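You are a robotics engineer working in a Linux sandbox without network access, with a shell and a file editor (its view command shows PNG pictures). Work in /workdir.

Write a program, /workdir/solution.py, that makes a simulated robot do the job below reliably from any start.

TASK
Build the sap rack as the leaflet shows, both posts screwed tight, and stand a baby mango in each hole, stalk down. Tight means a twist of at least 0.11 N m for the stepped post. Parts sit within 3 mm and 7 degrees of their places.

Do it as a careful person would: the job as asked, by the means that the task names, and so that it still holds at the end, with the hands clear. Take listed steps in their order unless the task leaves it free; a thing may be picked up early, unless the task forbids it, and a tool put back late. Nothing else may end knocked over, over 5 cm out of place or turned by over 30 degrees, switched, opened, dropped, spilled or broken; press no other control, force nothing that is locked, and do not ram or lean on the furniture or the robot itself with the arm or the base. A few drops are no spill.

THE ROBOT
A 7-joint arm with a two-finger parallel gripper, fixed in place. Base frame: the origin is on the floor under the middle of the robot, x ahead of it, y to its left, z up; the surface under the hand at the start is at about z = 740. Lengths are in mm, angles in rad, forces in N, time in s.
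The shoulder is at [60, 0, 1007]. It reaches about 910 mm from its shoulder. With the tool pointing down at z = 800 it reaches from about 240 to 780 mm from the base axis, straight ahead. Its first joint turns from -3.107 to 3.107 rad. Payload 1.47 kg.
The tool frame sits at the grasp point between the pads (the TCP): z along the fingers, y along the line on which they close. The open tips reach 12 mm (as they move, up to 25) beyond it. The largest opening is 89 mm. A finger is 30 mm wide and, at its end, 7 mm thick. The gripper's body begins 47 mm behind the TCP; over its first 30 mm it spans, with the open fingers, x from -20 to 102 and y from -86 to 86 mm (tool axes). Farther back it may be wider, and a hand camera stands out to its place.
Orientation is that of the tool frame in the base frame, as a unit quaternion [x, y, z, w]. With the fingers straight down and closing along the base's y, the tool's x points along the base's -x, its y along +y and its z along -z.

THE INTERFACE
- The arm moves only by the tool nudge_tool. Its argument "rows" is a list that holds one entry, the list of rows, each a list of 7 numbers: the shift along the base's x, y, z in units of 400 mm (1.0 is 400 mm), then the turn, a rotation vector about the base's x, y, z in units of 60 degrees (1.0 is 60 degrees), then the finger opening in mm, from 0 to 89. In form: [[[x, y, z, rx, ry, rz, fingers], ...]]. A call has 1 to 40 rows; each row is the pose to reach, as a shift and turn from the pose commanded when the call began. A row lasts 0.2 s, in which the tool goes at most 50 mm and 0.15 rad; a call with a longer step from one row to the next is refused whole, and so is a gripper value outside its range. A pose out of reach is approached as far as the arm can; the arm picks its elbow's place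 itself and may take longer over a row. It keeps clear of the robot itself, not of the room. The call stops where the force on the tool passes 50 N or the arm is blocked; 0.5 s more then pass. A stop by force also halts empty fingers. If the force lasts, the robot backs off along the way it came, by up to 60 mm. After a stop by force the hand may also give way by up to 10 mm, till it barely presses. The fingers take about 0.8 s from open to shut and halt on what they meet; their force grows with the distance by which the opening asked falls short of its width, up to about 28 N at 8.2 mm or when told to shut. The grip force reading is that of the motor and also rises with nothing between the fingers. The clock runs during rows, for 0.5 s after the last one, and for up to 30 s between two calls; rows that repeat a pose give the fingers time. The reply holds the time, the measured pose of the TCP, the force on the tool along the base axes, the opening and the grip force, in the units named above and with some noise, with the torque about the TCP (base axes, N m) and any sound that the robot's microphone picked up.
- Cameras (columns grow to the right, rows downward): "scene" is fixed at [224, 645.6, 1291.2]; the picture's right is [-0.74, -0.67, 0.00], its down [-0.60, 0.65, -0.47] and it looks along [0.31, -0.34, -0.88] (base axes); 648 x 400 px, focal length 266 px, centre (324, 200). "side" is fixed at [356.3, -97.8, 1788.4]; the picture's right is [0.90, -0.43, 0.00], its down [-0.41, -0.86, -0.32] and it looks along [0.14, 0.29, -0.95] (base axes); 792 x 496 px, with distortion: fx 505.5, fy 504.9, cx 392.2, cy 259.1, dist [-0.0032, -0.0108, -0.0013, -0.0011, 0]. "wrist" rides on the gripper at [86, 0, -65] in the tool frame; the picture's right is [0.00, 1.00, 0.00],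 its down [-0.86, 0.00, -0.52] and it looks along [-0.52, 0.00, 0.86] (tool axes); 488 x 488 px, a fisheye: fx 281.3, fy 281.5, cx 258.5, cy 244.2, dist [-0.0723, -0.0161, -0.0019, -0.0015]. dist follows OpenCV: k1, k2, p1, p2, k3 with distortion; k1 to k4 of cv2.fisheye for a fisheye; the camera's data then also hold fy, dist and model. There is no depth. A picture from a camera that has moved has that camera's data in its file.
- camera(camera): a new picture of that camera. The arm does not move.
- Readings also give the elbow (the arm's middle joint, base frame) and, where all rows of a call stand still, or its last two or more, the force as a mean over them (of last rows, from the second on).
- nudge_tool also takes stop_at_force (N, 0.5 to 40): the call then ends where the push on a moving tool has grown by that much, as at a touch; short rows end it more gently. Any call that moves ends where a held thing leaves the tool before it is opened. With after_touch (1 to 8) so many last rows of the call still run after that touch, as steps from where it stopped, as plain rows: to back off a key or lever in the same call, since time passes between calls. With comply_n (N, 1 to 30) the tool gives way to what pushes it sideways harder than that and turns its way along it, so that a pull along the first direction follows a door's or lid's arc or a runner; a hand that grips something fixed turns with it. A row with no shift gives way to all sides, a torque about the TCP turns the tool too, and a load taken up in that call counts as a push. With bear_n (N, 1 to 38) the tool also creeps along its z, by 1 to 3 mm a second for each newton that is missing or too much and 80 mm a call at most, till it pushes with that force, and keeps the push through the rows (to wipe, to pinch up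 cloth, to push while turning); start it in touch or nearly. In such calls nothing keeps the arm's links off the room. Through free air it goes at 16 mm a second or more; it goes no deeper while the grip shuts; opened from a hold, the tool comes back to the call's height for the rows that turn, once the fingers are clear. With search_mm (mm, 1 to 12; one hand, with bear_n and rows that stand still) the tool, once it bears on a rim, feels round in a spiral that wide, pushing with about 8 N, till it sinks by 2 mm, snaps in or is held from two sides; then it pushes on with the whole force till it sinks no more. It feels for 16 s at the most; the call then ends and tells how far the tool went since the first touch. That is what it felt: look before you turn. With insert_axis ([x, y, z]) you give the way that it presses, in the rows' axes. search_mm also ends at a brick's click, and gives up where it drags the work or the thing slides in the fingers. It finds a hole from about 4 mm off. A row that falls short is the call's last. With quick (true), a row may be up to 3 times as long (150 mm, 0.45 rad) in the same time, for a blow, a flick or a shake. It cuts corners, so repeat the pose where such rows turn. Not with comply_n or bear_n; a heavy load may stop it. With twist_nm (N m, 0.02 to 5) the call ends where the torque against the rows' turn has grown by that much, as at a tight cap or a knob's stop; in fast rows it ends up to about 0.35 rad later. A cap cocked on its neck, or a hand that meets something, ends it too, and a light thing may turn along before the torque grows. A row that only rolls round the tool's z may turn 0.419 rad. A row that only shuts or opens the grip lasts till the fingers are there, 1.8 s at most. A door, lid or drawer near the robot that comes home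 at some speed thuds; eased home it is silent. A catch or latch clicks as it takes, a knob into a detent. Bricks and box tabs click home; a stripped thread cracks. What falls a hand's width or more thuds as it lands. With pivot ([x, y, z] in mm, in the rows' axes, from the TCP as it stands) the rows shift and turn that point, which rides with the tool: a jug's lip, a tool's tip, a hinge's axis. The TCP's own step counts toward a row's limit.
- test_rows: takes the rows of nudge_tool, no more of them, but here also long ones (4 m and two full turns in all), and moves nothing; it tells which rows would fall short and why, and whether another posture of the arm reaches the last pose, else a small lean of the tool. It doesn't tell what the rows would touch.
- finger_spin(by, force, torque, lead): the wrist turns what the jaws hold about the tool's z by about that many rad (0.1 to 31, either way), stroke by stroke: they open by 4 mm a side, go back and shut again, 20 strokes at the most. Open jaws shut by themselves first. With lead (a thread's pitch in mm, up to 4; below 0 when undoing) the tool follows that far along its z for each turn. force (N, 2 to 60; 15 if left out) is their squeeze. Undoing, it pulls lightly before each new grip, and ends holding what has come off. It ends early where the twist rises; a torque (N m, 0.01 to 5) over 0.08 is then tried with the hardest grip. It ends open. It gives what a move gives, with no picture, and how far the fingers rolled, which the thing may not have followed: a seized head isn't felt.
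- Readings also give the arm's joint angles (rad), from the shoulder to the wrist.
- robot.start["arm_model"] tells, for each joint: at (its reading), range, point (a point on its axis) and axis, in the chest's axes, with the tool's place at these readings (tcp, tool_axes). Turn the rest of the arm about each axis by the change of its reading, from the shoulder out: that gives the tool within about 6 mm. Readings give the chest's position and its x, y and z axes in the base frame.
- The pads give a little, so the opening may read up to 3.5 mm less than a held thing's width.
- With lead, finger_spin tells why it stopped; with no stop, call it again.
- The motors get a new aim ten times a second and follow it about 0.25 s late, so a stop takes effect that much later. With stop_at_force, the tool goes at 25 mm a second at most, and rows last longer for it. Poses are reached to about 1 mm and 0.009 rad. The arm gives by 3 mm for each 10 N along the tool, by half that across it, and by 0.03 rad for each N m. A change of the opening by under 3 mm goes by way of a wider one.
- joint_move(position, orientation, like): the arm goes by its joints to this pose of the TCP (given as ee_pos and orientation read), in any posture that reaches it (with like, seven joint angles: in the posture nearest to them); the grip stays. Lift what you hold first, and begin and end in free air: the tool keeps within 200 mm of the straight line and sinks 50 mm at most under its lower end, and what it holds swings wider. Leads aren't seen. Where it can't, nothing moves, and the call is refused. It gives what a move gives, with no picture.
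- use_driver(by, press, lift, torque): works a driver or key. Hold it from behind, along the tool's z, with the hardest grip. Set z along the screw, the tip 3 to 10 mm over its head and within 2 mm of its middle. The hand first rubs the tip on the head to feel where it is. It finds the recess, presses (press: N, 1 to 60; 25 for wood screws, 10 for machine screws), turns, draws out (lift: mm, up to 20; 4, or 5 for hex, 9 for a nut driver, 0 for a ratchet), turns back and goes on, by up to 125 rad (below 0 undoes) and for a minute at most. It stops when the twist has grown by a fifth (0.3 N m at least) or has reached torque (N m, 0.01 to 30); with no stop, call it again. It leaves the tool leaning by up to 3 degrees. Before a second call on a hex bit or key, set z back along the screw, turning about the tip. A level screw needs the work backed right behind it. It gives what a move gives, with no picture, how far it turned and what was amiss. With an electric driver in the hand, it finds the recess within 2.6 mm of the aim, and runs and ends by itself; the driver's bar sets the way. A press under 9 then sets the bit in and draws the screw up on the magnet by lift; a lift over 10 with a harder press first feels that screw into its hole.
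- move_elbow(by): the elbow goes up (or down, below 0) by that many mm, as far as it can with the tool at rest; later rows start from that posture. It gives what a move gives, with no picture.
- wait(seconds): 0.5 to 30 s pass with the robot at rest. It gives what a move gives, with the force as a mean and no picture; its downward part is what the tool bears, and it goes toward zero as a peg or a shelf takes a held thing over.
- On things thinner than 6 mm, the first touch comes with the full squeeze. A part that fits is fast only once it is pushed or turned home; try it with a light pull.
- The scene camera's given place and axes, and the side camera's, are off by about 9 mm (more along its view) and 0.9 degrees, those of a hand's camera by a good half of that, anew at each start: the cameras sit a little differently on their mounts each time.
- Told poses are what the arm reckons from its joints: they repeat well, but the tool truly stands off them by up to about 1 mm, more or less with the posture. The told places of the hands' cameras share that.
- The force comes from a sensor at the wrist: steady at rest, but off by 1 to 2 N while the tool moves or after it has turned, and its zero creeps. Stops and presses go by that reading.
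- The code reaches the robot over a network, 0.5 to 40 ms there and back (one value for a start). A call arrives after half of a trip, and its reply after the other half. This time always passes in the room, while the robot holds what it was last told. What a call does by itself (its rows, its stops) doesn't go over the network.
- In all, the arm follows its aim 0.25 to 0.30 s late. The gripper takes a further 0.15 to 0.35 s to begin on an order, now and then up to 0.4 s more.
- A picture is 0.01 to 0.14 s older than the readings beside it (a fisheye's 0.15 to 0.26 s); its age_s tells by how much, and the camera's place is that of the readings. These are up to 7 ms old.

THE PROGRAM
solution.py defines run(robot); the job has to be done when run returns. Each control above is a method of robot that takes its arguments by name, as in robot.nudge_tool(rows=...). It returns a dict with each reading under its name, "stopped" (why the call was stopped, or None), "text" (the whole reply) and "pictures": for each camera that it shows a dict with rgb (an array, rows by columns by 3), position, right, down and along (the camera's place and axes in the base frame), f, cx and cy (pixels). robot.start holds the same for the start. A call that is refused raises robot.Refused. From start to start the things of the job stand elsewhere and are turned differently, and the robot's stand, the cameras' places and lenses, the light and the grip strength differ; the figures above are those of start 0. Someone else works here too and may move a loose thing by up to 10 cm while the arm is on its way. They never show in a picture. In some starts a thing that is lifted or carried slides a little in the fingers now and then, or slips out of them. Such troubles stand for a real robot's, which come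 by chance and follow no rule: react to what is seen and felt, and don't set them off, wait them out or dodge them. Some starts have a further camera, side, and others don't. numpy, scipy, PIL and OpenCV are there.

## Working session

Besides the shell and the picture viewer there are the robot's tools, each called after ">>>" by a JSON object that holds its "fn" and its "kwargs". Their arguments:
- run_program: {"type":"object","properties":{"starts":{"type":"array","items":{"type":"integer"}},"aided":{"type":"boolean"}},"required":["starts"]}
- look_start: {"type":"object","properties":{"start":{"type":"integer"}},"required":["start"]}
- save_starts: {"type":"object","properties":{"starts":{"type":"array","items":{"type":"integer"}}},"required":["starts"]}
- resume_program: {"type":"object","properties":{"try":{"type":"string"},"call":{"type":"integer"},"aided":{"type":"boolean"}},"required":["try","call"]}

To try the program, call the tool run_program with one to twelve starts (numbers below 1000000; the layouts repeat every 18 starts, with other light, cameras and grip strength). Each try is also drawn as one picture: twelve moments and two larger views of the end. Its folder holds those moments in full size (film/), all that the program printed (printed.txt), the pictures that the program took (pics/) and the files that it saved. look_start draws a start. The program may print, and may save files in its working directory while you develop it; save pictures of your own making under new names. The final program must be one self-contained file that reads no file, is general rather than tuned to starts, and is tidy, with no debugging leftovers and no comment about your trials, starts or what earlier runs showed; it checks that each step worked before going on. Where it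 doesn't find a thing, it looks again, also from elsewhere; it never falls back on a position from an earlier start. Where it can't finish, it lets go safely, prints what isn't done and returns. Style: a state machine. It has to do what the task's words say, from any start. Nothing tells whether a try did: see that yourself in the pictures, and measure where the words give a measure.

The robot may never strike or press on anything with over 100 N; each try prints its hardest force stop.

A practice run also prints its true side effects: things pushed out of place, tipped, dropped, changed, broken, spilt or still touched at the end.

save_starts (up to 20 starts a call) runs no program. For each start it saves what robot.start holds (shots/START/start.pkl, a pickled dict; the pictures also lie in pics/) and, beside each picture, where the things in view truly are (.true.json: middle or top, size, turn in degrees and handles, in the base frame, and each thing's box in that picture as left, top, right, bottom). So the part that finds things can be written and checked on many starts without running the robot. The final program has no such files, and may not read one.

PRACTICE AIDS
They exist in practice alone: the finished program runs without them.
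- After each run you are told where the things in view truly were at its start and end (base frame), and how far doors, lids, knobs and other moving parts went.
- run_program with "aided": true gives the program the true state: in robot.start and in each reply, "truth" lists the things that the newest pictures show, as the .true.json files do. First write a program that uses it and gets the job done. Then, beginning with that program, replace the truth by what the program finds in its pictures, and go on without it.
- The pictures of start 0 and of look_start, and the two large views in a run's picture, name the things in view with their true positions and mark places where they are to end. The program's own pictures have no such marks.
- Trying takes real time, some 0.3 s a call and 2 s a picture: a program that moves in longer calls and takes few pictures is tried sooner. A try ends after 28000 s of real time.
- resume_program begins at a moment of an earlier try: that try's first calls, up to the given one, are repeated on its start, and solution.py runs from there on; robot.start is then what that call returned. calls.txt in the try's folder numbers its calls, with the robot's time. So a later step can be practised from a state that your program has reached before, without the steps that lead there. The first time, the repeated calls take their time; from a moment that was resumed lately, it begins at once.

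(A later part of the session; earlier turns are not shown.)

```bash
cd /workdir && cat src/d_find.py src/e_arm.py
```

```text
# ---------------------------------------------------------------- finding things

class Chart:
    """A square patch seen from above at any height, merged from several pictures."""

    def __init__(self, views, centre, half, step):
        ticks = np.arange(-half, half + 1, step)
        self.views, self.step, self.levels = views, step, {}
        self.xy = np.stack(np.meshgrid(ticks + centre[0], ticks + centre[1]), -1)

    def blur(self, image, mm):
        return cv2.GaussianBlur(image, (0, 0), mm / self.step)

    def under(self, things):
        """The part of the chart that these things cover."""
        covered = np.zeros(self.xy.shape[:2], np.uint8)
        for thing in things:
            cells = (place(thing.pose, thing.shape.skin)[:, :2] - self.xy[0, 0]) / self.step
            cv2.fillConvexPoly(covered, cv2.convexHull(cells.astype(np.int32)), 1)
        return covered > 0

    def on(self, thing):
        """The chart's x and y in a thing's frame."""
        return np.moveaxis((self.xy - thing.at[:2]) @ thing.pose[:2, :2], -1, 0)

    def level(self, z, cue):
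        """Three layers: the edges' doubled direction (two of them), and where the cue stands out."""
        if (z, cue) not in self.levels:
            points = np.dstack([self.xy, np.full(self.xy.shape[:2], z)])
            total, weights = 0, 1e-3
            for view in self.views:
                uv = view.project(points)
                seen = cv2.erode((sample(view.open, uv) > 0.99).astype(np.float32), np.ones((5, 5)))
                colours = self.blur(sample(view.cue('colour'), uv), 2)
                dx, dy = (cv2.Sobel(colours, -1, *d) / (8 * self.step) for d in ((1, 0), (0, 1)))
                xx, yy, xy = ((a * b).sum(-1) for a, b in ((dx, dx), (dy, dy), (dx, dy)))
                edges = np.dstack([xx - yy, 2 * xy]) / (xx + yy + 0.012 ** 2)[..., None]
                value = sample(view.cue(cue), uv)
                sight = view.pose[:3, 3] - points
                weight = seen * np.maximum(sight[..., 2], 0) ** 2 * 300 ** 2 / length(sight) ** 4
                usual = np.median(value[weight >= 0.1 * weight.max()])
                around = np.maximum(self.blur(value * seen, 35) / (self.blur(seen, 35) + 1e-6), usual)
                contrast = np.tanh(np.maximum(value - around, 0) / 0.4)
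                total, weights = total + np.dstack([edges, contrast]) * weight[..., None], weights + weight
            self.levels[z, cue] = (total / weights[..., None]).astype(np.float32)
        return self.levels[z, cue]


@dataclass
class Stance:
    """A way in which a shape rests on a level surface, and how to spot it there."""
    shape: Shape
    rest: np.ndarray
    levels: tuple
    turns: np.ndarray
    size: float
    cue: str
    cue_share: float

    def templates(self, step):
        """For each level, a picture of the shape's edge directions and of its inside less its surround."""
        count = int((self.size + 25) / step)
        ticks = np.arange(-count, count + 1) * step
        xy = np.stack(np.meshgrid(ticks, ticks), -1)
        points, normals = self.shape.outline(local(self.rest, [1, 1, 1500]))
        points, normals = place(self.rest, points), unit((normals @ self.rest[:3, :3].T)[:, :2])
        for z in self.levels:
            near = np.abs(points[:, 2] - z) < 16
            edges = np.zeros(xy.shape, np.float32)
            for p, n in zip(np.round(points[near, :2] / step).astype(int) + count, normals[near]):
                edges[p[1], p[0]] += np.array([n[0] ** 2 - n[1] ** 2, 2 * n[0] * n[1]]) / near.sum()
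            depth = self.shape.distance(local(self.rest, np.dstack([xy, np.full(xy.shape[:2], z)])))
            inside, around = depth < 0, (depth > 3) & (depth < 18)
            region = inside / max(inside.sum(), 1) - around / max(around.sum(), 1)
            yield z, np.dstack([cv2.GaussianBlur(edges, (0, 0), 0.8) * (1 - self.cue_share), region * self.cue_share]).astype(np.float32)

    def candidates(self, chart, floor, allowed, count):
        """The poses on the chart that suit this stance best."""
        best, best_yaw = np.full(chart.xy.shape[:2], -9.0), np.zeros(chart.xy.shape[:2])
        layers = [(cv2.split(chart.level(floor + z, self.cue)), template) for z, template in self.templates(chart.step)]
        for yaw in self.turns:
            score = 0
            for maps, template in layers:
                middle = (len(template) - 1) / 2
                a, b, region = cv2.split(cv2.warpAffine(template, cv2.getRotationMatrix2D((middle, middle), -np.degrees(yaw), 1), template.shape[:2]))
                c, s = np.cos(2 * yaw), np.sin(2 * yaw)
                for image, kernel in zip(maps, (c * a - s * b, s * a + c * b, region)):
                    score = score + cv2.filter2D(image, -1, kernel, borderType=cv2.BORDER_CONSTANT) / len(layers)
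            for side in (-1, 1):        # what goes on beyond its ends is a long edge, and not the thing
                onward = np.array([[1, 0, np.cos(yaw)], [0, 1, np.sin(yaw)]]) * [1, 1, side * 1.6 * self.size / chart.step]
                score = score - 0.5 * cv2.warpAffine(np.maximum(score, 0), onward, score.shape[::-1])
            best_yaw[score > best] = yaw
            best = np.maximum(best, score)
        best[~allowed] = -9
        found = []
        while len(found) < count and best.max() > 0.08:
            peak = np.unravel_index(np.argmax(best), best.shape)
            found.append((best[peak], Thing(self.shape, flat_pose([*chart.xy[peak], floor], best_yaw[peak]) @ self.rest)))
            best[length(chart.xy - chart.xy[peak]) < 35] = -9
        return found


def lying(slope, height):
    """The pose of a long thing on its side, z along x and sloping down by `slope`, y up."""
    return axes_pose([0, 1, 0], [np.cos(slope), 0, -np.sin(slope)], (0, 0, height))


STANCES = {
    REST: [Stance(REST, pose(position=(0, 0, 6)), (8,), full_turn(2, 180), 228, 'blue', 0.7)],
    GUIDE: [Stance(GUIDE, pose(position=(0, 0, 6)), (8,), full_turn(2, 180), 228, 'light', 0.6)],
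    TRAY: [Stance(TRAY, pose(), (3,), full_turn(2, 180), 242, 'light', 0.4)],
    LEAFLET: [Stance(LEAFLET, pose(), (2,), full_turn(3), 285, 'paper', 0.6)],
    SHIRTS: [Stance(SHIRTS, pose(), (38,), full_turn(3, 180), 236, 'orange', 0.7)],
    MANGO: [Stance(MANGO, lying(0.105, 23.5), (24,), full_turn(12), 56, 'green', 0.5)],
    POST: [Stance(POST, pose(), (12, 45, 70), full_turn(1, 1), 16, 'dark', 1.0),
           Stance(POST, lying(0.103, 14.1) @ pose(position=(0, 0, -40)), (13,), full_turn(12), 64, 'dark', 0.7)],
}


def likeness(thing, views, others, enough=25):
    """How well the pictures bear out a thing at its pose, from 0 to 1. Less than `enough` outline counts against it."""
    supports = [edge_support(piece, view, others) for piece in thing.pieces for view in views]
    return sum(share * count for share, count in supports) / max(sum(count for _, count in supports), enough)


def is_green(thing, view):
    colours, seen = view.plan(view.rgb, place(thing.pose, 0.6 * thing.shape.skin))
    red, green, blue = np.log(np.median(colours[seen], 0) + 0.035) if seen.any() else np.zeros(3)
    return green > red + 0.08 and green > blue - 0.15


def best_views(thing, views, others, count):
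    """The pictures that show most of a thing, largest."""
    def worth(view):
        points = place(thing.pose, visible_outline(thing, view, others)[0])
        return np.sum(1 / length(points - view.pose[:3, 3]))
    ranked = sorted(((worth(view), k) for k, view in enumerate(views)), reverse=True)
    return [views[k] for value, k in ranked[:count] if value > 0.2 * ranked[0][0]]


def resting_prior(thing):
    """Leaves a thing free to slide and turn on its surface, and a little to rock."""
    if thing.shape is MANGO and thing.stands:
        return held_near(thing.pose, 1.5, 0.15, 0.4, 2, Mango.SEAT_POINT)
    if thing.shape is POST and thing.stands:
        return held_near(thing.pose, 25, 0.01, 0.001, 2)
    rock = {MANGO: 0.15, POST: 0.02, REST: 0.15, GUIDE: 0.05}.get(thing.shape, 0.002)
    return thing.pose, np.diag(1 / np.array([25, 25, 1 if thing.shape is TRAY else 5, rock, rock, 0.4]))


def misfit(thing, views, others):
    """The outline's mean distance from the pictures' edges in mm, with missing edges counted as far."""
    outlines = [(view, visible_outline(thing, view, others)) for view in views]
    matches = [match_edges(thing, view, outline, 4) for view, outline in outlines if len(outline[0]) > 3]
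    errors = [np.where(m.strength > 0.06, np.minimum(np.abs(m.offset) / length(m.slope), 2), 2) for m in matches]
    return np.concatenate(errors).mean() if errors else 2.0


def settle(thing, views, others, reaches=(10, 5, 3, 2)):
    """Fits a resting thing, trying the ways round that look alike from afar. Gives its likeness."""
    views = best_views(thing, views, others, 3)
    ways = [thing.pose]
    if thing.shape is MANGO:
        ways += [thing.pose @ HALF_TURN]
    if thing.shape in (MANGO, POST) and abs(thing.axis[2]) < 0.5:
        across = turn(np.pi * unit(UP - thing.axis * thing.axis[2]))
        ways += [pose(across @ T[:3, :3], thing.middle - across @ T[:3, :3] @ thing.shape.middle) for T in ways]
    if thing.shape is POST and not thing.stands:        # its shadow is as dark as it is
        ways = [shifted(T, aside * np.cross(UP, thing.axis)) for T in ways for aside in (-8, 0, 8)]
        reaches = reaches[1:]
    fitted = []
    for way in ways:
        thing.pose = way
        fit([thing], views, [resting_prior(thing)], reaches, others)
        fitted.append((misfit(thing, views, others) if len(ways) > 1 else 0, thing.pose))
    thing.pose = min(fitted, key=lambda pair: pair[0])[1]
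    resting = -7 < place(thing.pose, thing.shape.skin)[:, 2].min() - TABLE < 125
    coloured = thing.shape is not MANGO or bool(views) and is_green(thing, views[0])
    thing.likeness = likeness(thing, views, others) * resting * coloured
    return thing.likeness


def seated_mango(seat, spin, lean=(0, 0, 0)):
    """The pose of a mango in a seat, turned by `spin` and leaning by a rotation vector."""
    return seat @ pose(turn(lean) @ turn(spin * UP) @ turn([0, 0.04, 0]), Mango.SEAT_POINT[2] * UP) @ pose(position=-Mango.SEAT_POINT)


def spin_in(seat, thing):
    return heading(thing.pose[:3, 0] @ seat[:3, :3])


def settle_in_seat(mango, seat, views, others):
    """Fits a mango that stands in a hole, trying the ways it may lean. Gives its likeness."""
    spin, fitted = spin_in(seat, mango), []
    leans = [(0, 0, 0), (0.16, 0, 0), (-0.16, 0, 0), (0, 0.16, 0), (0, -0.16, 0)]
    for turned, lean in itertools.product((0, np.pi / 2, -np.pi / 2, np.pi), leans):
        mango.pose = seated_mango(seat, spin + turned, lean)
        fit([mango], views, [resting_prior(mango)], (8, 4, 2), others)
        fitted.append((misfit(mango, views, others), mango.pose))
        if lean == leans[-1] and min(error for error, _ in fitted) < 0.6:
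            break
    mango.pose = min(fitted, key=lambda pair: pair[0])[1]
    mango.likeness = likeness(mango, views, others)
    return mango.likeness


def fit_in_hand(shape, hold, view, gap, others):
    """The part between the pads as the picture shows it. It may have slid, or swung about their axis."""
    shape, fitted = shape.gripped(hold[:3, 1], gap), []
    weights = np.diag(1 / np.array([1.5, 1, 1.5, 0.02, 0.04, 0.02])) @ np.kron(np.eye(2), view.tool[:3, :3].T)
    for slide, swing in [(0, 0), (0, 0.25), (0, -0.25), (12, 0), (0, 0.55), (0, -0.55)]:
        thing = Thing(shape, shifted(view.tool @ pose(turn([0, swing, 0])) @ inverse(hold), -slide * UP))
        for reaches in ((14, 7), (4, 3)):
            fit([thing], [view], [(thing.pose, weights)], reaches, others)
        thing.likeness = likeness(thing, [view], others, enough=10)
        fitted.append(thing)
        if thing.likeness > 0.75:
            break
    return max(fitted, key=lambda thing: thing.likeness)


def discover(shape, chart, allowed, others, count, least):
    """Up to `count` new things of a shape on the chart's allowed part, the likeliest first."""
    suspects = []
    for stance in STANCES[shape]:
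        for score, thing in stance.candidates(chart, TABLE + (0 if shape in (LEAFLET, SHIRTS) else 6), allowed, count + 7):
            if settle(thing, chart.views, others) > least:
                suspects.append((thing.likeness + 0.5 * score, thing))
    found = []
    for _, thing in sorted(suspects, key=lambda pair: -pair[0]):
        core = place(thing.pose, (thing.shape.skin + thing.shape.middle) / 2)
        if not any(np.mean(other.distance(core) < 0) > 0.15 for other in found + [o for o in others if o.shape is not BOARD]):
            found.append(thing)
    return found[:count]


# ---------------------------------------------------------------- the arm

class Setback(Exception):
    """A step did not work out."""


def tool_pose(reading):
    return pose(Rotation.from_quat(reading['orientation']).as_matrix(), reading['ee_pos'])


class Kinematics:
    """The chain of joints, from the model that the robot tells. Works on many postures at once."""
    STRAIGHT_ELBOW, EASY_MARGIN = 0.4, 0.65
    WRISTS = [(0, 1.1, -2), (0, 1.1, 0), (0, 1.1, 2), (1.5, 0.9, -1.5), (-1.5, 0.9, 1.5), (1.2, 0.6, 1.8), (-1.2, 0.6, -1.8)]

    def __init__(self, start):
        model = start['arm_model']
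        chest = pose(np.transpose(start['chest axes']), start['chest position'])
        self.at = np.array(model['at'])
        self.low, self.high = np.array(model['range']).T
        self.low[3] = self.STRAIGHT_ELBOW
        self.points, self.axes = place(chest, model['point']), unit(model['axis']) @ chest[:3, :3].T
        self.tool = chest @ pose(np.transpose(model['tool_axes']), model['tcp'])
        self.shoulder = self.points[1]
        self.twists = np.zeros((7, 4, 4))
        self.twists[:, :3, :3] = np.cross(np.eye(3), self.axes[:, None])
        self.twists[:, :3, 3] = np.cross(self.points, self.axes)

    def forward(self, joints):
        """The tool's poses, and for each joint a point on its axis and that axis."""
        T, points, axes = np.tile(np.eye(4), (len(joints), 1, 1)), [], []
        for j, twist in enumerate(self.twists):
            points.append(T[:, :3, :3] @ self.points[j] + T[:, :3, 3])
            axes.append(T[:, :3, :3] @ self.axes[j])
            angle = (joints[:, j] - self.at[j])[:, None, None]
            T = T @ (np.eye(4) + np.sin(angle) * twist + (1 - np.cos(angle)) * (twist @ twist))
        return T @ self.tool, np.stack(points, 1), np.stack(axes, 1)

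    def within_reach(self, tools):
        """Whether the outstretched arm could bring its wrist to where each of these poses needs it."""
        wrist = local(self.tool, self.points[5])
        shoulder = np.einsum('ni,nij->nj', self.shoulder - tools[:, :3, 3], tools[:, :3, :3])
        stretch = length(self.points[3] - self.shoulder) + length(self.points[5] - self.points[3])
        return np.hypot(length(shoulder[:, :2]) - length(wrist[:2]), shoulder[:, 2] - wrist[2]) < stretch - 2

    def unease(self, joints):
        """For each joint, how far it is pressed toward a limit, or the elbow swung aside."""
        beyond = joints - np.clip(joints, self.low + self.EASY_MARGIN, self.high - self.EASY_MARGIN)
        beyond[:, 2] += 0.15 * joints[:, 2]
        return beyond

    def solve(self, tools, joints, rounds=40, turned=1.0):
        """Postures for these poses, starting from the given ones, and their strain (inf if there is none).

        With `turned` at 0 only the positions count.
        """
        for k in range(rounds + 1):
            reached, points, axes = self.forward(joints)
            error = np.hstack([(tools - reached)[:, :3, 3] / 300, turned * turn_between(reached, tools)])[..., None]
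            J = np.concatenate([np.cross(axes, reached[:, None, :3, 3] - points) / 300, turned * axes], 2)
            early = k < rounds - 6
            ease = -0.7 * early * turned * self.unease(joints)[..., None]
            Jt = J.transpose(0, 2, 1)
            step = (J @ np.linalg.solve(Jt @ J + (2e-3 if early else 1e-5) * np.eye(6), error - Jt @ ease) + ease)[..., 0]
            step *= 0.4 / np.maximum(np.abs(step).max(1, keepdims=True), 0.4)
            joints = np.clip(joints + step, self.low + 0.12, self.high - 0.12)
        return joints, np.where(length(error[..., 0]) < 2e-3, np.sum((self.unease(joints) / 0.3) ** 2, 1), np.inf)

    def postures(self, tools, near):
        """The easiest posture for each pose, with a liking for those near a given one."""
        wrists = place_each(tools, np.array([[0, 0, -120.0]]))[:, 0] - self.shoulder
        seeds = np.array([[[heading(at), 0.2, 0, 1.9, *wrist] for wrist in self.WRISTS] for at in wrists]).reshape(-1, 7)
        joints, strain = self.solve(np.repeat(tools, len(self.WRISTS), 0), seeds)
        costs = (strain + 0.3 * length(joints - near)).reshape(len(tools), -1)
        best = np.arange(len(tools)) * len(self.WRISTS) + costs.argmin(1)
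        return joints[best], costs.min(1)


class Arm:
    """The robot's controls in terms of tool poses. Moves give why they stopped early, or None."""

    def __init__(self, robot):
        self.robot = robot
        self.mount = Mount(pose())
        self.opening = 89.0
        self.take(robot.start)
        self.camera = inverse(self.pose) @ camera_pose(robot.start['pictures']['wrist'])

    def take(self, reading):
        self.reading, self.pose, self.joints = reading, tool_pose(reading), np.array(reading['joint angles'])
        self.gap, self.squeeze = reading['finger_gap'], reading['gripper_force']
        return reading['stopped']

    def call(self, control, **arguments):
        try:
            return self.take(getattr(self.robot, control)(**arguments))
        except self.robot.Refused as refusal:
            raise Setback(f'the robot refused a move ({refusal})') from None

    def follow(self, poses, **options):
        rows = [[*(T[:3, 3] - self.pose[:3, 3]) / 400, *turn_between(self.pose, T) / (np.pi / 3), self.opening] for T in poses]
        return self.call('nudge_tool', rows=[np.array(rows).tolist()], **options)

    def move(self, goal, step=20.0, **options):
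        """Goes in a straight line, by `step` mm a row."""
        change = np.r_[goal[:3, 3] - self.pose[:3, 3], turn_between(self.pose, goal)]
        count = int(np.clip(max(length(change[:3]) / step, length(change[3:]) / 0.08) + 1, 1, 39))
        return self.follow([stepped(self.pose, change * (k + 1) / count) for k in range(count)] + [goal], **options)

    def shift(self, shift, step=20.0, **options):
        return self.move(shifted(self.pose, shift), step, **options)

    def swing(self, tool, joints):
        quaternion = Rotation.from_matrix(tool[:3, :3]).as_quat()
        return self.call('joint_move', position=tool[:3, 3].tolist(), orientation=quaternion.tolist(), like=joints.tolist())

    def fingers(self, opening, rows=3):
        self.opening = float(np.clip(opening, 0, 89))
        return self.follow([self.pose] * rows)

    def pinch(self, width):
        """Grips a soft thing of about this width gently, in one stroke if that is enough."""
        self.fingers(width - 6)
        for _ in range(2):
            self.call('wait', seconds=0.5)
            if self.squeeze > 4:
                break
            self.fingers(self.opening - 4 + self.squeeze / 4.5)

    def look(self):
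        self.call('wait', seconds=0.5)
        return View(self.robot.camera(camera='wrist')['pictures']['wrist'], self.mount, self.pose, self.gap)
```

```bash
cd /workdir && cat src/f_plan.py src/g_parts.py
```

```text
# ---------------------------------------------------------------- planning moves

WRIST_BOXES = [((-37, -52, -160), (37, 52, -100)), ((-58, -17, -125), (-35, 17, -85)), ((72, -16, -98), (106, 16, -62)),
               ((35, -12, -130), (80, 12, -90)), ((-42, -42, -290), (42, 42, -160))]


@lru_cache
def hand_balls(gap):
    """The hand, its camera and the wrist as rows of x, y, z and radius in the tool frame."""
    balls = []
    for low, high in np.array(hand_boxes(gap) + WRIST_BOXES, float):
        radius = (high - low).min() / 2
        ticks = [np.linspace(a + radius, b - radius, int((b - a) / (2 * radius) + 0.99)) for a, b in zip(low, high)]
        balls += [(*p, radius) for p in itertools.product(*ticks)] + [(*p, 0) for p in itertools.product(*zip(low, high))]
    return np.array(balls)


class World:
    """What is known to stand on the table. A thing in the hand is not among them."""

    def __init__(self):
        self.things = []

    def of(self, shape):
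        return [thing for thing in self.things if thing.shape is shape]

    def room(self, centres, radii, skip=(), floor_credit=0.0):
        """For each row of balls, its least distance to anything, up to 40 mm."""
        room = np.minimum(centres[..., 2] - radii - TABLE + floor_credit, 40)
        radii, centres = np.broadcast_to(radii, room.shape), centres.astype(np.float32)
        for thing in self.things:
            if thing not in skip:
                skin = place(thing.pose, thing.shape.skin)
                near = centres[..., 2] - radii < skin[:, 2].max() + 40
                near[near] = length(centres[near] - thing.middle) - radii[near] < thing.shape.size + 40
                credit = floor_credit * (thing.shape is BOARD) - thing.shape.berth
                room[near] = np.minimum(room[near], thing.distance(centres[near]) - radii[near] + credit)
        return room.min(-1)


@dataclass
class Visit:
    """A pose for the hand, the straight way out of it, and the posture at that way's end."""
    index: int
    tool: np.ndarray
    way: np.ndarray
    joints: np.ndarray
    cost: float

    @property
    def hover(self):
        return shifted(self.tool, self.way)


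class Planner:
    LEAST_ROOM, AMPLE_ROOM, TRAVEL_ROOM = 3.5, 12.0, 25.0

    def __init__(self, kinematics, world):
        self.kinematics, self.world = kinematics, world
        self.chance, self.whim = np.random.default_rng(0), 0.0

    def hand_room(self, tools, balls, skip=(), floor_credit=0.0):
        return self.world.room(place_each(tools, balls[:, :3]), balls[:, 3], skip, floor_credit)

    def arm_room(self, joints, balls):
        """The room that the forearm has among the things, and the hand beside the upper arm."""
        tools, points, _ = self.kinematics.forward(joints)
        shares = np.linspace(0, 1, 6)[:, None]
        upper, fore = (points[:, None, a] + shares * (points[:, None, b] - points[:, None, a]) for a, b in ((1, 3), (3, 5)))
        front = balls[balls[:, 2] > -150][::3]
        beside = length(place_each(tools, front[:, :3])[:, :, None] - upper[:, None]).min(2) - front[:, 3] - 60
        return np.minimum(self.world.room(fore[:, 1:], 58.0), beside.min(1))

    def cramp(self, room):
        return np.where(room < self.LEAST_ROOM, np.inf, (np.maximum(self.AMPLE_ROOM - room, 0) / 5) ** 2)

    def visits(self, tools, ways, costs, gap, near, skip=(), most=150):
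        """Those of the poses that the hand can go straight into and out of, cheapest first."""
        ways, balls = np.broadcast_to(ways, (len(tools), 3)), hand_balls(round(gap))
        costs = costs + self.whim * self.chance.random(len(tools))
        room = np.where(np.isfinite(costs) & self.kinematics.within_reach(tools), np.inf, 0)
        for share in (0, 0.08, 0.2, 0.4, 0.7, 1) if ways.any() else (0,):
            free = room >= self.LEAST_ROOM
            room[free] = np.minimum(room[free], self.hand_room(shifted(tools[free], share * ways[free]), balls, skip, 1.0))
        costs = costs + self.cramp(room)
        found = []
        for chosen in np.array_split(np.argsort(costs)[:np.isfinite(costs).sum()], range(most, 6 * most, most))[:-1]:
            if len(found) >= most // 10 or not len(chosen):
                break
            inner, strain = self.kinematics.postures(tools[chosen], near)
            outer, outer_strain = self.kinematics.solve(shifted(tools[chosen], ways[chosen]), inner, 14)
            total = costs[chosen] + np.maximum(strain, outer_strain) + self.cramp(self.arm_room(inner, balls) - 10)
            total += np.maximum(np.abs(outer - inner).max(1) - 0.5, 0) * 10
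            found += [Visit(k, tools[k], ways[k], q, cost) for k, q, cost in zip(chosen, outer, total) if np.isfinite(cost)]
        return sorted(found, key=lambda visit: visit.cost)

    def viewpoint(self, target, size, camera, near, taken):
        """Where to look at a place from: near, unhindered, and unlike the ways in `taken`."""
        ray = np.array([-np.sin(0.37), 0, np.cos(0.37)])
        choices = list(itertools.product(full_turn(30), (-1.05, -0.7, -0.35, 0, 0.3), (1, 1.35, 1.8)))
        tools = np.array([hand_down(target, yaw, pitch) @ pose(position=-camera[:3, 3] - ray * far * max(200, 1.25 * size))
                          for yaw, pitch, far in choices])
        sights = place_each(tools, camera[None, :3, 3]) - target
        hidden = self.world.room(target + sights * np.linspace(0.55, 1, 12)[:, None], 0.0) < 20
        costs = np.array([4 * (far - 1) for _, _, far in choices]) + 10 * hidden + 3 * (unit(sights[:, 0])[:, 2] > 0.94)
        costs[self.hand_room(tools, hand_balls(89)) < 30] = np.inf
        for sight in taken:
            costs += 12 * np.maximum(0.65 - np.arccos(np.clip(unit(sights[:, 0]) @ unit(sight), -1, 1)), 0)
        visits = self.visits(tools, np.zeros(3), costs, 89, near, most=90)
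        if not visits:
            raise Setback('a place cannot be looked at')
        return min(visits, key=lambda visit: visit.cost + 0.4 * length(visit.joints - near))

    def arcs(self, start, goal):
        """Ever higher ways from one posture to another, each a list of postures."""
        yield [start, goal]
        postures = np.linspace(start, goal, int(np.abs(goal - start).max() / 1.1) + 2)
        tools = self.kinematics.forward(postures)[0]
        ends = tools[[0, -1], :3, 3] - self.kinematics.shoulder * [1, 1, 0]
        radius, bearing, z = np.linspace(*[(length(at[:2]), heading(at), at[2]) for at in ends], len(postures)).T
        for height, farthest in itertools.product(TABLE + np.array([150, 185, 220, 270, 340, 430]), (680, 540, 420)):
            out = np.clip(radius, 330, farthest)
            targets = np.column_stack([out * np.cos(bearing), out * np.sin(bearing), np.maximum(z, height)])
            targets[:, :2] += self.kinematics.shoulder[:2]
            moves = targets - tools[:, :3, 3]
            raised = self.kinematics.solve(shifted(tools, moves), postures, 12, turned=0)[0]
            yield [start, *raised[1:-1], goal]
            yield [start, *raised[int(length(moves[0]) < 15):len(raised) - int(length(moves[-1]) < 15)], goal]

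    def route(self, start, goal, balls):
        """Postures to swing through from one posture to another, as low as is safe."""
        best = (-np.inf, None)
        for corners in self.arcs(start, goal):
            path = np.vstack([np.linspace(a, b, int(np.abs(b - a).max() / 0.04) + 3) for a, b in zip(corners, corners[1:])])
            tools = self.kinematics.forward(path)[0]
            room = np.minimum(self.hand_room(tools, balls), self.arm_room(path, balls))
            from_ends = [room[k] + 0.2 * length(tools[:, :3, 3] - tools[k, :3, 3]) for k in (0, -1)]
            spare = np.min(room - np.minimum(self.TRAVEL_ROOM, np.minimum(*from_ends)))
            best = max(best, (spare, corners), key=lambda pair: pair[0])
            if spare > -3:
                break
        if best[0] < -12:
            raise Setback('there is no clear way for the arm')
        return [q for a, b in zip(best[1], best[1][1:]) for q in self.legs(a, b)]

    def legs(self, start, goal):
        """Halves a swing till the tool keeps near a straight line in each part."""
        at = self.kinematics.forward(np.linspace(start, goal, 9))[0][:, :3, 3]
        if length(at - np.linspace(at[0], at[-1], 9)).max() < 90 and at[:, 2].min() > min(at[0, 2], at[-1, 2]) - 25:
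            return [goal]
        return self.legs(start, (start + goal) / 2) + self.legs((start + goal) / 2, goal)


# ---------------------------------------------------------------- how each kind of part is held and where it goes

SEATS = ([(POST, (side * Rail.EYE_AT, 0, Tray.FLOOR)) for side in (-1, 1)]
         + [(rail, (0, 0, Tray.FLOOR + rail.seat)) for rail in (REST, GUIDE)]
         + [(MANGO, (k * Rail.PITCH, 0, 73.0)) for k in range(-2, 3)])


@dataclass
class Goal:
    """A pose at which to let a thing go: in a seat of the rack, or on the way to one."""
    pose: np.ndarray
    cost: float
    seat: np.ndarray = None


@dataclass
class Transfer:
    """How to take hold of a thing, and the pull on it if it is only to be drawn along."""
    thing: Thing
    pick: Visit
    hold: np.ndarray
    opening: float
    cost: float
    pull: np.ndarray = None


def loaded_balls(shape, hold, gap):
    """The hand together with a thing in it."""
    return np.vstack([hand_balls(round(gap)), np.column_stack([local(hold, shape.skin), np.ones(len(shape.skin))])])


def slanted_hold(thing, slant, roll, along, inset, depth, width, rise=0.0, skew=0.0):
    """A hold on a long thing, the fingers at `slant` to its axis and rolled from above about it.

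    The point at `along` on the axis lies `inset` from the pads' middle and `depth` behind their tips.
    """
    up = np.array([0, 1.0, 0]) if thing.stands else thing.pose[2, :3]
    frame = axes_pose(np.cross(up, UP), UP, along * UP) @ pose(turn([0, skew, 0]) @ turn(roll * UP)) @ pose(position=(0, rise, 0))
    c, s = np.cos(slant), np.sin(slant)
    return frame @ axes_pose([0, c, -s], [0, -s, -c], (0, 0, 0)) @ pose(position=(-inset, 0, depth - finger_reach(width)))


@dataclass
class Handling:
    """How a kind of part is held. A hold is the tool's pose in the part's frame."""
    width: float            # of the part between the pads
    opening: float          # of the fingers on the way to it
    release: float          # of the fingers when they let go
    lift: float             # the straight way up from where it lies
    drop: float             # the straight way down to its goal
    doubt: float = 0.0      # a picture must show it to have slid by more than this to be believed
    DETOUR = 10.0

    def holds(self, thing):
        """Pairs of a hold and its cost; each also serves with the camera on the other side."""
        raise NotImplementedError

    def tugs(self, thing):
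        """Like holds, but good enough only to draw the part along the table."""
        return []

    def seatings(self, hold, seat):
        """The goals in a seat for a part in this hold."""
        raise NotImplementedError

    def resting_places(self, hold, thing, site):
        """Goals from which a part is easier to take up again."""
        return []


class PostHandling(Handling):
    def holds(self, thing):
        if not thing.stands:
            return [(slanted_hold(thing, slant, roll, along, 0, (corner - 15 * abs(np.cos(slant))) / np.sin(slant), self.width),
                     3 * abs(roll) + (10 - corner) / 3 + 6 * (slant > 1.3))
                    for slant in degrees(40, 50, 60, 70, 90, 115, 135) for roll in degrees(-20, 0, 20)
                    for along in (48, 62) for corner in (6.5, 8.5)]
        above = [(slanted_hold(thing, 0, roll, 70, 0, finger_reach(self.width), self.width), 0) for roll in full_turn(15, 180)]
        return above + [(slanted_hold(thing, slant, roll, along, 0, 9, self.width), 1)
                        for slant in degrees(25, 45, 60, 72) for roll in full_turn(15) for along in (55, 68)]

    def seatings(self, hold, seat):
        return [Goal(seat @ flat_pose((0, 0, 0), yaw), 0, seat) for yaw in full_turn(30) if hold[2, 2] < -0.98]

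    def resting_places(self, hold, thing, site):
        floors = [site.rack.pose @ pose(position=(x, 0, Tray.FLOOR)) for x in (-90, 0, 90)]
        goals = [Goal(floor @ flat_pose((0, 0, 0), yaw), self.DETOUR) for floor in floors for yaw in full_turn(20)]
        if not thing.stands:
            goals += [Goal(floors[1] @ flat_pose((0, 0, 0), yaw) @ laid_level(thing), 2 * self.DETOUR) for yaw in (0, np.pi)]
        return goals


class RailHandling(Handling):
    def holds(self, thing):
        return [(hand_down((x, 0, z), 0), abs(x) / 15 + (z - 17) / 3) for x in (0, -38, 38, -90, 90) for z in (17, 21, 25)]

    def seatings(self, hold, seat):
        return [Goal(way, 0, seat) for way in (seat, seat @ HALF_TURN)]


class MangoHandling(Handling):
    FINGER_ROOM = 4.6
    NEUTRAL_SLANT, TIPPING = 1.0, 0.4       # let go from flatter fingers, it tips toward the hand by this share of the excess

    def holds(self, thing):
        return [(slanted_hold(thing, slant, roll, -3 if slant < 1.6 else -8, 7 if slant < 1.6 else -7, 8.5, self.width, rise),
                 4 * abs(roll) + rise / 3 + 6 * min(abs(slant - self.NEUTRAL_SLANT), 0.5))
                for slant in degrees(35, 42, 50, 58, 66, 74, 84, 105, 125, 140) for roll in degrees(-30, -15, 0, 15, 30)
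                for rise in (0, 3, 6)]

    def tugs(self, thing):
        return [(slanted_hold(thing, slant, roll, along, 7 * np.sign(np.cos(slant)), 8.5, self.width, rise, skew),
                 4 * abs(roll) + 12 * abs(skew) + abs(along + 5) / 15 + rise / 3)
                for slant in degrees(35, 50, 65, 80, 100, 115, 130, 145) for roll in degrees(*range(-30, 31, 10))
                for skew in degrees(*range(-36, 37, 9)) for along in (-25, -5, 15) for rise in (0, 3, 6)]

    def seatings(self, hold, seat):
        if hold[2, 2] > 0:
            return []
        upright = seated_mango(pose(), 0)
        fingers = (upright @ hold)[:3, 2]
        excess = max(angle_between(fingers, -UP) - self.NEUTRAL_SLANT, -0.15)
        upright = stepped(upright, np.r_[0, 0, 0, self.TIPPING * excess * unit(np.cross(UP, fingers))])
        balls = hand_balls(round(self.width))
        lowest = np.min(place(upright @ hold, balls[:, :3])[:, 2] - balls[:, 3], where=length(balls[:, :3]) < 45, initial=99)
        plate = Tray.FLOOR + GUIDE.seat + Rail.PLATE - SEATS[-1][1][2]
        fall = max(plate + self.FINGER_ROOM - lowest, 0)
        return [Goal(seat @ flat_pose((fall + more) * UP, yaw) @ upright, max(fall + more - 30, 0) / 2.5, seat)
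                for yaw in full_turn(15) for more in (0, 7) if fall + more < 45]

    def resting_places(self, hold, thing, site):
        goals = []
        for x, y, yaw in itertools.product((-360, 360), (-100, 0, 100), full_turn(30)):
            rest = site.board.pose @ flat_pose((x, y, BOARD.height), yaw) @ laid_level(thing)
            outward = (rest[:3, 3] - site.shoulder) * [1, 1, 0]
            goals.append(Goal(rest, self.DETOUR + max(length(outward) - 480, 0) / 50 + 2 * (1 + rest[:3, 2] @ unit(outward))))
        return goals


def laid_level(thing):
    """A lying thing's pose on a level surface, with the same side up as it has now."""
    rest = STANCES[thing.shape][-1].rest
    roll = heading(rest[2, :2]) - heading(thing.pose[2, :2])
    return rest @ pose(turn(roll * UP))


HANDLING = {POST: PostHandling(width=20, opening=46, release=40, lift=70, drop=45),
            REST: RailHandling(width=56, opening=76, release=72, lift=125, drop=110),
            GUIDE: RailHandling(width=78, opening=89, release=89, lift=70, drop=50),
            MANGO: MangoHandling(width=52, opening=74, release=58, lift=85, drop=90, doubt=3.5)}


class Site:
    """The rack on its board, and the transfers that build it up."""

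    def __init__(self, planner, rack):
        self.planner, self.world, self.rack = planner, planner.world, rack
        self.shoulder = planner.kinematics.shoulder
        self.board = Thing(BOARD, flat_pose([*rack.at[:2], TABLE], heading(rack.pose[:3, 0])))

    def open_seats(self):
        """The shapes still missing, in the leaflet's order, with their seats."""
        seats = [(shape, self.rack.pose @ pose(position=at)) for shape, at in SEATS]
        return [(shape, seat) for shape, seat in seats
                if not any(rider.shape is shape and length(rider.at - seat[:3, 3]) < 30 for rider in self.rack.riders)]

    def picks(self, thing, holds, opening, near):
        """The visits at which a thing can be gripped in one of these holds."""
        handling = HANDLING[thing.shape]
        pairs = [(thing.pose @ hold @ way, cost) for hold, cost in holds for way in (pose(), HALF_TURN)]
        if not pairs:
            return []
        tools, costs = (np.array(column, float) for column in zip(*pairs))
        ways = unit(UP - tools[:, :3, 1] * tools[:, 2:3, 1]) * handling.lift
        shut_room = self.planner.hand_room(tools, hand_balls(round(handling.width)), [thing], 1.0)
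        costs[shut_room < Planner.LEAST_ROOM] = np.inf
        return self.planner.visits(tools, ways, costs, opening, near)

    def placing(self, thing, hold, near, seated):
        """The best visit and goal for a thing in this hold: in a seat, or else at a resting place."""
        handling = HANDLING[thing.shape]
        if seated:
            goals = [goal for shape, seat in self.open_seats() if shape is thing.shape for goal in handling.seatings(hold, seat)]
        else:
            goals = handling.resting_places(hold, thing, self)
        if not goals:
            return None
        poses, costs = np.array([goal.pose for goal in goals]), np.array([goal.cost for goal in goals], float)
        if not seated:
            below = self.rack if thing.shape is POST else self.board
            costs += 8 * (length(poses[:, :3, 3] - thing.came_from) < 30)
            costs += self.planner.cramp(self.world.room(place_each(poses, thing.shape.skin), 12.0, [thing, below], 40))
        visits = self.planner.visits(poses @ hold, handling.drop * UP, costs, handling.release, near, [thing], most=40)
        return (visits[0], goals[visits[0].index]) if visits else None

    def transfer(self, thing, near):
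        """The cheapest way to bring a thing to its seat, or else nearer to that; None if there is none."""
        handling = HANDLING[thing.shape]
        picks, best = self.picks(thing, handling.holds(thing), handling.opening, near), None
        for seated, least in ((True, 3), (False, Handling.DETOUR)):
            tried = []
            for pick in picks:
                hold = inverse(thing.pose) @ pick.tool
                if len(tried) > 20 or best and pick.cost + least > best.cost:
                    break
                if any(length(turn_between(hold, other)) < 0.1 for other in tried) or seated and not handling.seatings(hold, pose()):
                    continue
                tried.append(hold)
                placing = self.placing(thing, hold, pick.joints, seated)
                if placing and (not best or pick.cost + placing[0].cost < best.cost):
                    best = Transfer(thing, pick, hold, handling.opening, pick.cost + placing[0].cost)
        return best or self.haul(thing, near)

    def by_the_top(self, mango, near):
        """A way to take hold of a mango that stands in a hole."""
        holds = [(pose(position=(1, 0, 0)) @ slanted_hold(mango, 0, roll, along, 0, 0, 46), (along - 19) / 1.5)
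                 for roll in full_turn(10, 180) for along in (19, 21, 23, 25, 28, 31)]
        for pick in self.picks(mango, holds, 60, near)[:1]:
            return Transfer(mango, pick, inverse(mango.pose) @ pick.tool, 60, pick.cost)
        return None

    def nearest_seat(self, thing):
        seats = [self.rack.pose @ pose(position=at) for shape, at in SEATS if shape is thing.shape]
        return min(seats, key=lambda seat: length(seat[:3, 3] - thing.at))

    def haul(self, thing, near):
        """A way to draw a thing along the table toward the robot."""
        inward, opening = unit((self.shoulder - thing.at) * [1, 1, 0]), 86
        pulls = [turn(side * UP) @ inward * far + 11 * UP for far in (110, 70) for side in degrees(0, 25, -25, 50, -50)]
        for pick in self.picks(thing, HANDLING[thing.shape].tugs(thing), opening, near)[:10]:
            hold = inverse(thing.pose) @ pick.tool
            for pull in pulls:
                tools = np.array([shifted(pick.tool, pull * share + 11 * UP * (1 - share)) for share in (0.3, 0.6, 1)])
                if self.planner.hand_room(tools, loaded_balls(thing.shape, hold, opening), [thing, self.board]).min() > 5:
                    return Transfer(thing, pick, hold, opening, pick.cost + 3 * Handling.DETOUR, pull)
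        return None
```

```bash
cd /workdir && sed -n 1,270p src/h_job.py
```

```text
# ---------------------------------------------------------------- the job

class Job:
    """The state machine. Each state does one step, checks it and returns the next state."""
    MOST_SETBACKS, MOST_ROUNDS, SURE = 25, 45, 0.6

    def __init__(self, robot):
        self.arm, self.world = Arm(robot), World()
        self.kinematics = Kinematics(robot.start)
        self.planner = Planner(self.kinematics, self.world)
        self.fixtures = [Thing(Slab(65, 65, 330), pose(position=[*self.kinematics.shoulder[:2], TABLE]))]
        self.fixtures += [Thing(Slab(40, 40, 90), pose(position=picture['position'] - 30 * UP))
                          for name, picture in robot.start['pictures'].items() if name != 'wrist']
        self.site = self.thing = self.plan = self.goal = self.taken_at = None
        self.hold = None            # while a thing is in the hand, the tool's pose in its frame
        self.way_out = None         # while the hand is down among things, the pose that it came from
        self.rack_in_doubt = False
        self.views = []
        self.setbacks = self.rounds = self.surveys = self.searches = 0

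    def run(self):
        state = self.survey
        while state:
            try:
                state = state()
            except Setback as setback:
                print(f'Setback: {setback}.')
                self.setbacks += 1
                self.planner.whim += 1.5
                state = self.recover if self.setbacks < self.MOST_SETBACKS else self.give_up if state != self.give_up else None

    # ------------------------------------------------------------ moving and looking

    def travel(self, visit):
        gap = round(self.arm.gap)
        balls = hand_balls(gap) if self.hold is None else loaded_balls(self.thing.shape, self.hold, gap)
        for joints in self.planner.route(self.arm.joints, visit.joints, balls):
            self.swing(joints)

    def swing(self, joints, splits=3):
        """Goes to a posture by the joints, in halves where the robot refuses the whole."""
        try:
            stopped = self.arm.swing(self.kinematics.forward(joints[None])[0][0], joints)
        except Setback:
            if not splits:
                raise
            self.swing((self.arm.joints + joints) / 2, splits - 1)
            self.swing(joints, splits - 1)
        else:
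            self.expect(stopped)

    def expect(self, stopped):
        if stopped:
            raise Setback(f'a move ended early ({stopped})')

    def look_from(self, tools):
        """Pictures from those of the poses that the hand can take."""
        views = []
        for tool in tools:
            for visit in self.planner.visits(tool[None], np.zeros(3), np.zeros(1), 89, self.arm.joints):
                self.travel(visit)
                views.append(self.arm.look())
        return views

    def look_at(self, targets, size):
        """A picture of each place, each from another side."""
        views = []
        for target in targets:
            taken = [view.pose[:3, 3] - target for view in views]
            self.travel(self.planner.viewpoint(target, size, self.arm.camera, self.arm.joints, taken))
            views.append(self.arm.look())
        return views

    def back_out(self):
        if self.way_out is not None:
            goal, self.way_out = self.way_out, None
            self.expect(self.arm.shift(goal[:3, 3] - self.arm.pose[:3, 3], step=12))

    def look_at_rack(self):
        ends = [place(self.site.rack.pose, (x, 0, 40)) for x in (-150, 150)]
        return self.look_at(sorted(ends, key=lambda end: length(end - self.arm.pose[:3, 3])), 150)

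    def follow_rack(self, views, reaches=(6, 3, 2)):
        """Fits the rack anew, as it is loose and may have shifted. Tells whether the pictures bear it out."""
        rack = self.site.rack
        level = flat_pose(rack.at, heading(rack.pose[:3, 0]))
        fit([rack], views, [held_near(level, reaches[0] / 2, 0.001, reaches[0] / 600, 0.3)], reaches, self.world.things)
        rack.likeness = likeness(rack, views, self.world.things)
        self.rack_in_doubt = rack.likeness < self.SURE
        return not self.rack_in_doubt

    def loose(self, shape):
        return [thing for thing in self.world.of(shape) if thing not in self.site.rack.riders]

    def missing(self, shape):
        return sum(kind is shape for kind, _ in self.site.open_seats()) - len(self.loose(shape))

    def take_stock(self, views, centre, half, shapes, least):
        """Adds to the world the parts of these shapes that are still missing and show in the pictures."""
        chart = Chart(views, centre, half, 3)
        on_table = (length(chart.xy - self.kinematics.shoulder[:2]) < 950) & (chart.on(self.site.board)[1] > -BOARD.half[1] - 25)
        for shape in shapes:
            if self.missing(shape) > 0:
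                free = on_table & ~chart.under([thing for thing in self.world.things if thing.shape in (shape, MANGO, POST, LEAFLET)]
                                               + self.loose(REST) + self.loose(GUIDE))
                self.world.things += discover(shape, chart, free, self.world.things, self.missing(shape), least)

    # ------------------------------------------------------------ states: finding things

    def survey(self):
        """Sweeps the table from high above for the tray and the rails."""
        self.surveys += 1
        if self.surveys > 3:
            return self.give_up
        shoulder, height = self.kinematics.shoulder * [1, 1, 0], TABLE + 340
        self.site, self.world.things = None, self.fixtures + [Thing(Slab(1200, 1200, 275), pose(position=TABLE * UP))]
        self.arm.opening = 89.0
        self.expect(self.arm.shift(max(height - self.arm.pose[2, 3], 0) * UP))
        bearings = degrees(-55, -20, 15, 50, 85) if self.surveys == 1 else degrees(*range(-130, 140, 32))
        bearings = bearings[::-1] if self.arm.pose[1, 3] > shoulder[1] else bearings
        self.views = self.look_from([hand_down(shoulder + turn(a * UP) @ [400, 0, height], a + np.pi, -0.5) for a in bearings])
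        chart = Chart(self.views, shoulder, 950, 5)
        allowed = length(chart.xy - shoulder[:2]) < 850
        found = [STANCES[shape][0].candidates(chart, TABLE + 8, allowed, 1) for shape in (TRAY, REST, GUIDE)]
        if not all(found):
            return self.survey
        rack, *rails = [candidates[0][1] for candidates in found]
        if local(rack.pose, shoulder)[1] > 0:
            rack.pose = rack.pose @ HALF_TURN
        self.site = Site(self.planner, rack)
        unseen = Thing(Slab(340, 100, 270), self.site.board.pose @ pose(position=(0, 305, 0)))
        self.world.things = self.fixtures + [rack, *rails, unseen]
        return self.calibrate

    def calibrate(self):
        """Finds how the camera really sits on the hand, from near views of the rails and the tray."""
        rack, things = self.site.rack, self.world.of(REST) + self.world.of(GUIDE) + [self.site.rack]
        stands = [((-60, -10, 182), 0, 0), ((-100, 20, 172), -np.pi / 2, -0.7), ((0, -30, 192), -np.pi / 2, 0),
                  ((100, 20, 172), -np.pi / 2, -0.7), ((60, -10, 182), np.pi, 0)]
        views = self.look_from([rack.pose @ hand_down(*stand) for stand in stands])
        fit(things[:2], views, [held_near(rail.pose, 30, 0.15) for rail in things[:2]], (16, 12, 8, 4, 2), mount=self.arm.mount)
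        settle(rack, views, (), (12, 8, 4))
        fit(things, views + self.views, [resting_prior(thing) for thing in things], (3, 2, 2), mount=self.arm.mount)
        if len(views) < 4 or min(likeness(thing, views, ()) for thing in things) < self.SURE:
            self.arm.mount.correction = pose()
            return self.survey
        self.arm.mount.known = True
        self.views += views
        return self.map_out

    def map_out(self):
        """Finds what must be kept clear of, and the posts and the mangoes."""
        self.site = Site(self.planner, self.site.rack)
        board, unseen = self.site.board, self.world.things.pop()
        chart = Chart(self.views, board.at, 800, 5)
        x, y = chart.on(board)
        leaflet = discover(LEAFLET, chart, (y > BOARD.half[1] - 10) & (np.abs(x) < 500), [], 1, 0.75)
        shirts = discover(SHIRTS, chart, np.abs(x) > BOARD.half[0] + 80, [], 1, 0.3)
        beyond = Thing(Slab(1000, 150, 400), board.pose @ pose(position=(0, 600, 0)))
        self.world.things += [board, beyond] + (leaflet or [unseen]) + shirts
        self.take_stock(self.views, board.at, 660, (MANGO, POST), 0.5)
        return self.search if self.missing(MANGO) > 0 or self.missing(POST) > 0 else self.choose

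    def search(self):
        """Looks all round the rack for parts that are missing, from other sides each time."""
        self.searches += 1
        spots = [(420, -80), (360, 200), (0, 150), (-360, 200), (-450, -60), (0, -120)]
        views = []
        for x, y in spots if self.searches % 2 else spots[::-1]:
            try:
                views += self.look_at([place(self.site.board.pose, (x, y, 20))], 230)
            except Setback:
                continue
        self.take_stock(views, self.site.board.at, 720, (REST, GUIDE, MANGO, POST), 0.5)
        return self.choose

    def find_rack(self):
        """Looks for the rack round the place where it was last."""
        rack, was = self.site.rack, self.site.rack.pose
        views = self.look_at_rack()
        if self.follow_rack(views):
            return self.choose
        views += self.look_at([rack.at] * 2, 260)
        chart = Chart(views, was[:3, 3], 420, 3)
        for _, tray in STANCES[TRAY][0].candidates(chart, was[2, 3], length(chart.xy - was[:2, 3]) < 150, 4):
            rack.move_to(tray.pose if tray.pose[:3, 0] @ was[:3, 0] > 0 else tray.pose @ HALF_TURN)
            if self.follow_rack(views, (14, 8, 4, 2)):
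                return self.choose
        rack.move_to(was)
        raise Setback('the rack is not where it was')

    def choose(self):
        """Takes the leaflet's next step, with the part that is easiest to bring there."""
        if self.rack_in_doubt:
            return self.find_rack
        self.rounds += 1
        seats = self.site.open_seats()
        if not seats:
            return self.inspect
        loose = sorted(self.loose(seats[0][0]), key=lambda thing: length(thing.at - self.kinematics.shoulder))
        if self.rounds > self.MOST_ROUNDS or not loose and self.searches > 5:
            return self.give_up
        if not loose:
            return self.search
        costs = {}
        for thing in loose:
            if thing.shape is MANGO and thing.stands:
                self.thing = thing
                return self.check_mango
            plan = self.site.transfer(thing, self.arm.joints)
            costs[thing] = (plan.cost if plan else 60) + 6 * thing.setbacks
            if costs[thing] < 8:
                break
        self.thing = min(costs, key=costs.get)
        return self.locate

    def locate(self):
        """Looks closely at the chosen part, and round about it if it is not where it was."""
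        thing, others = self.thing, self.world.things
        self.arm.opening = 89.0
        self.arm.fingers(89, rows=1)
        self.views = self.look_at([thing.middle] * 2, thing.shape.size)
        was = thing.middle
        if settle(thing, self.views, others) < self.SURE:
            self.world.things.remove(thing)
            self.take_stock(self.views, was, thing.shape.size + 220, (thing.shape,), self.SURE)
            return self.choose
        self.plan = self.site.transfer(thing, self.arm.joints)
        if not self.plan:
            raise Setback(f'the {thing.shape.name} cannot be reached')
        return self.grasp

    # ------------------------------------------------------------ states: taking and carrying

    def grasp(self):
        """Goes down to the part, making sure on the way that it is still there, and grips it."""
        thing, plan = self.thing, self.plan
        self.arm.fingers(plan.opening, rows=1)
        self.travel(plan.pick)
        self.way_out = plan.pick.hover
        for share in (0.55, 0):
            self.views.append(self.arm.look())
            fit([thing], self.views, [resting_prior(thing)], (3, 2), self.world.things)
            thing.likeness = likeness(thing, self.views[-1:], self.world.things)
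            if thing.likeness < 0.75 * self.SURE and length(thing.at - thing.doubted_at) > 3:
                thing.doubted_at = thing.at
                raise Setback(f'the {thing.shape.name} may have been moved')
            tool = pose(plan.pick.tool[:3, :3], place(thing.pose, plan.hold[:3, 3]))
            self.expect(self.arm.move(shifted(tool, share * plan.pick.way), step=8 if share else 3, stop_at_force=5))
        if thing.shape is MANGO:
            self.arm.pinch(MANGO.width_between(inverse(thing.pose) @ self.arm.pose))
        else:
            self.arm.fingers(0, rows=4)
        if not self.grips():
            self.arm.fingers(plan.opening)
            raise Setback(f'the fingers missed the {thing.shape.name}')
        self.world.things.remove(thing)
        self.hold, thing.came_from = inverse(thing.pose) @ self.arm.pose, thing.at
        self.taken_at = self.arm.pose
        if plan.pull is not None:
            return self.haul
        if thing.shape is MANGO and thing.stands:
            return self.straighten
        if self.arm.shift(unit(plan.pick.way) * 14, step=3.5, stop_at_force=4.5) and self.grips():
            self.let_go(plan.opening)
            raise Setback(f'the {thing.shape.name} is caught')
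        self.back_out()
        return self.carry
```

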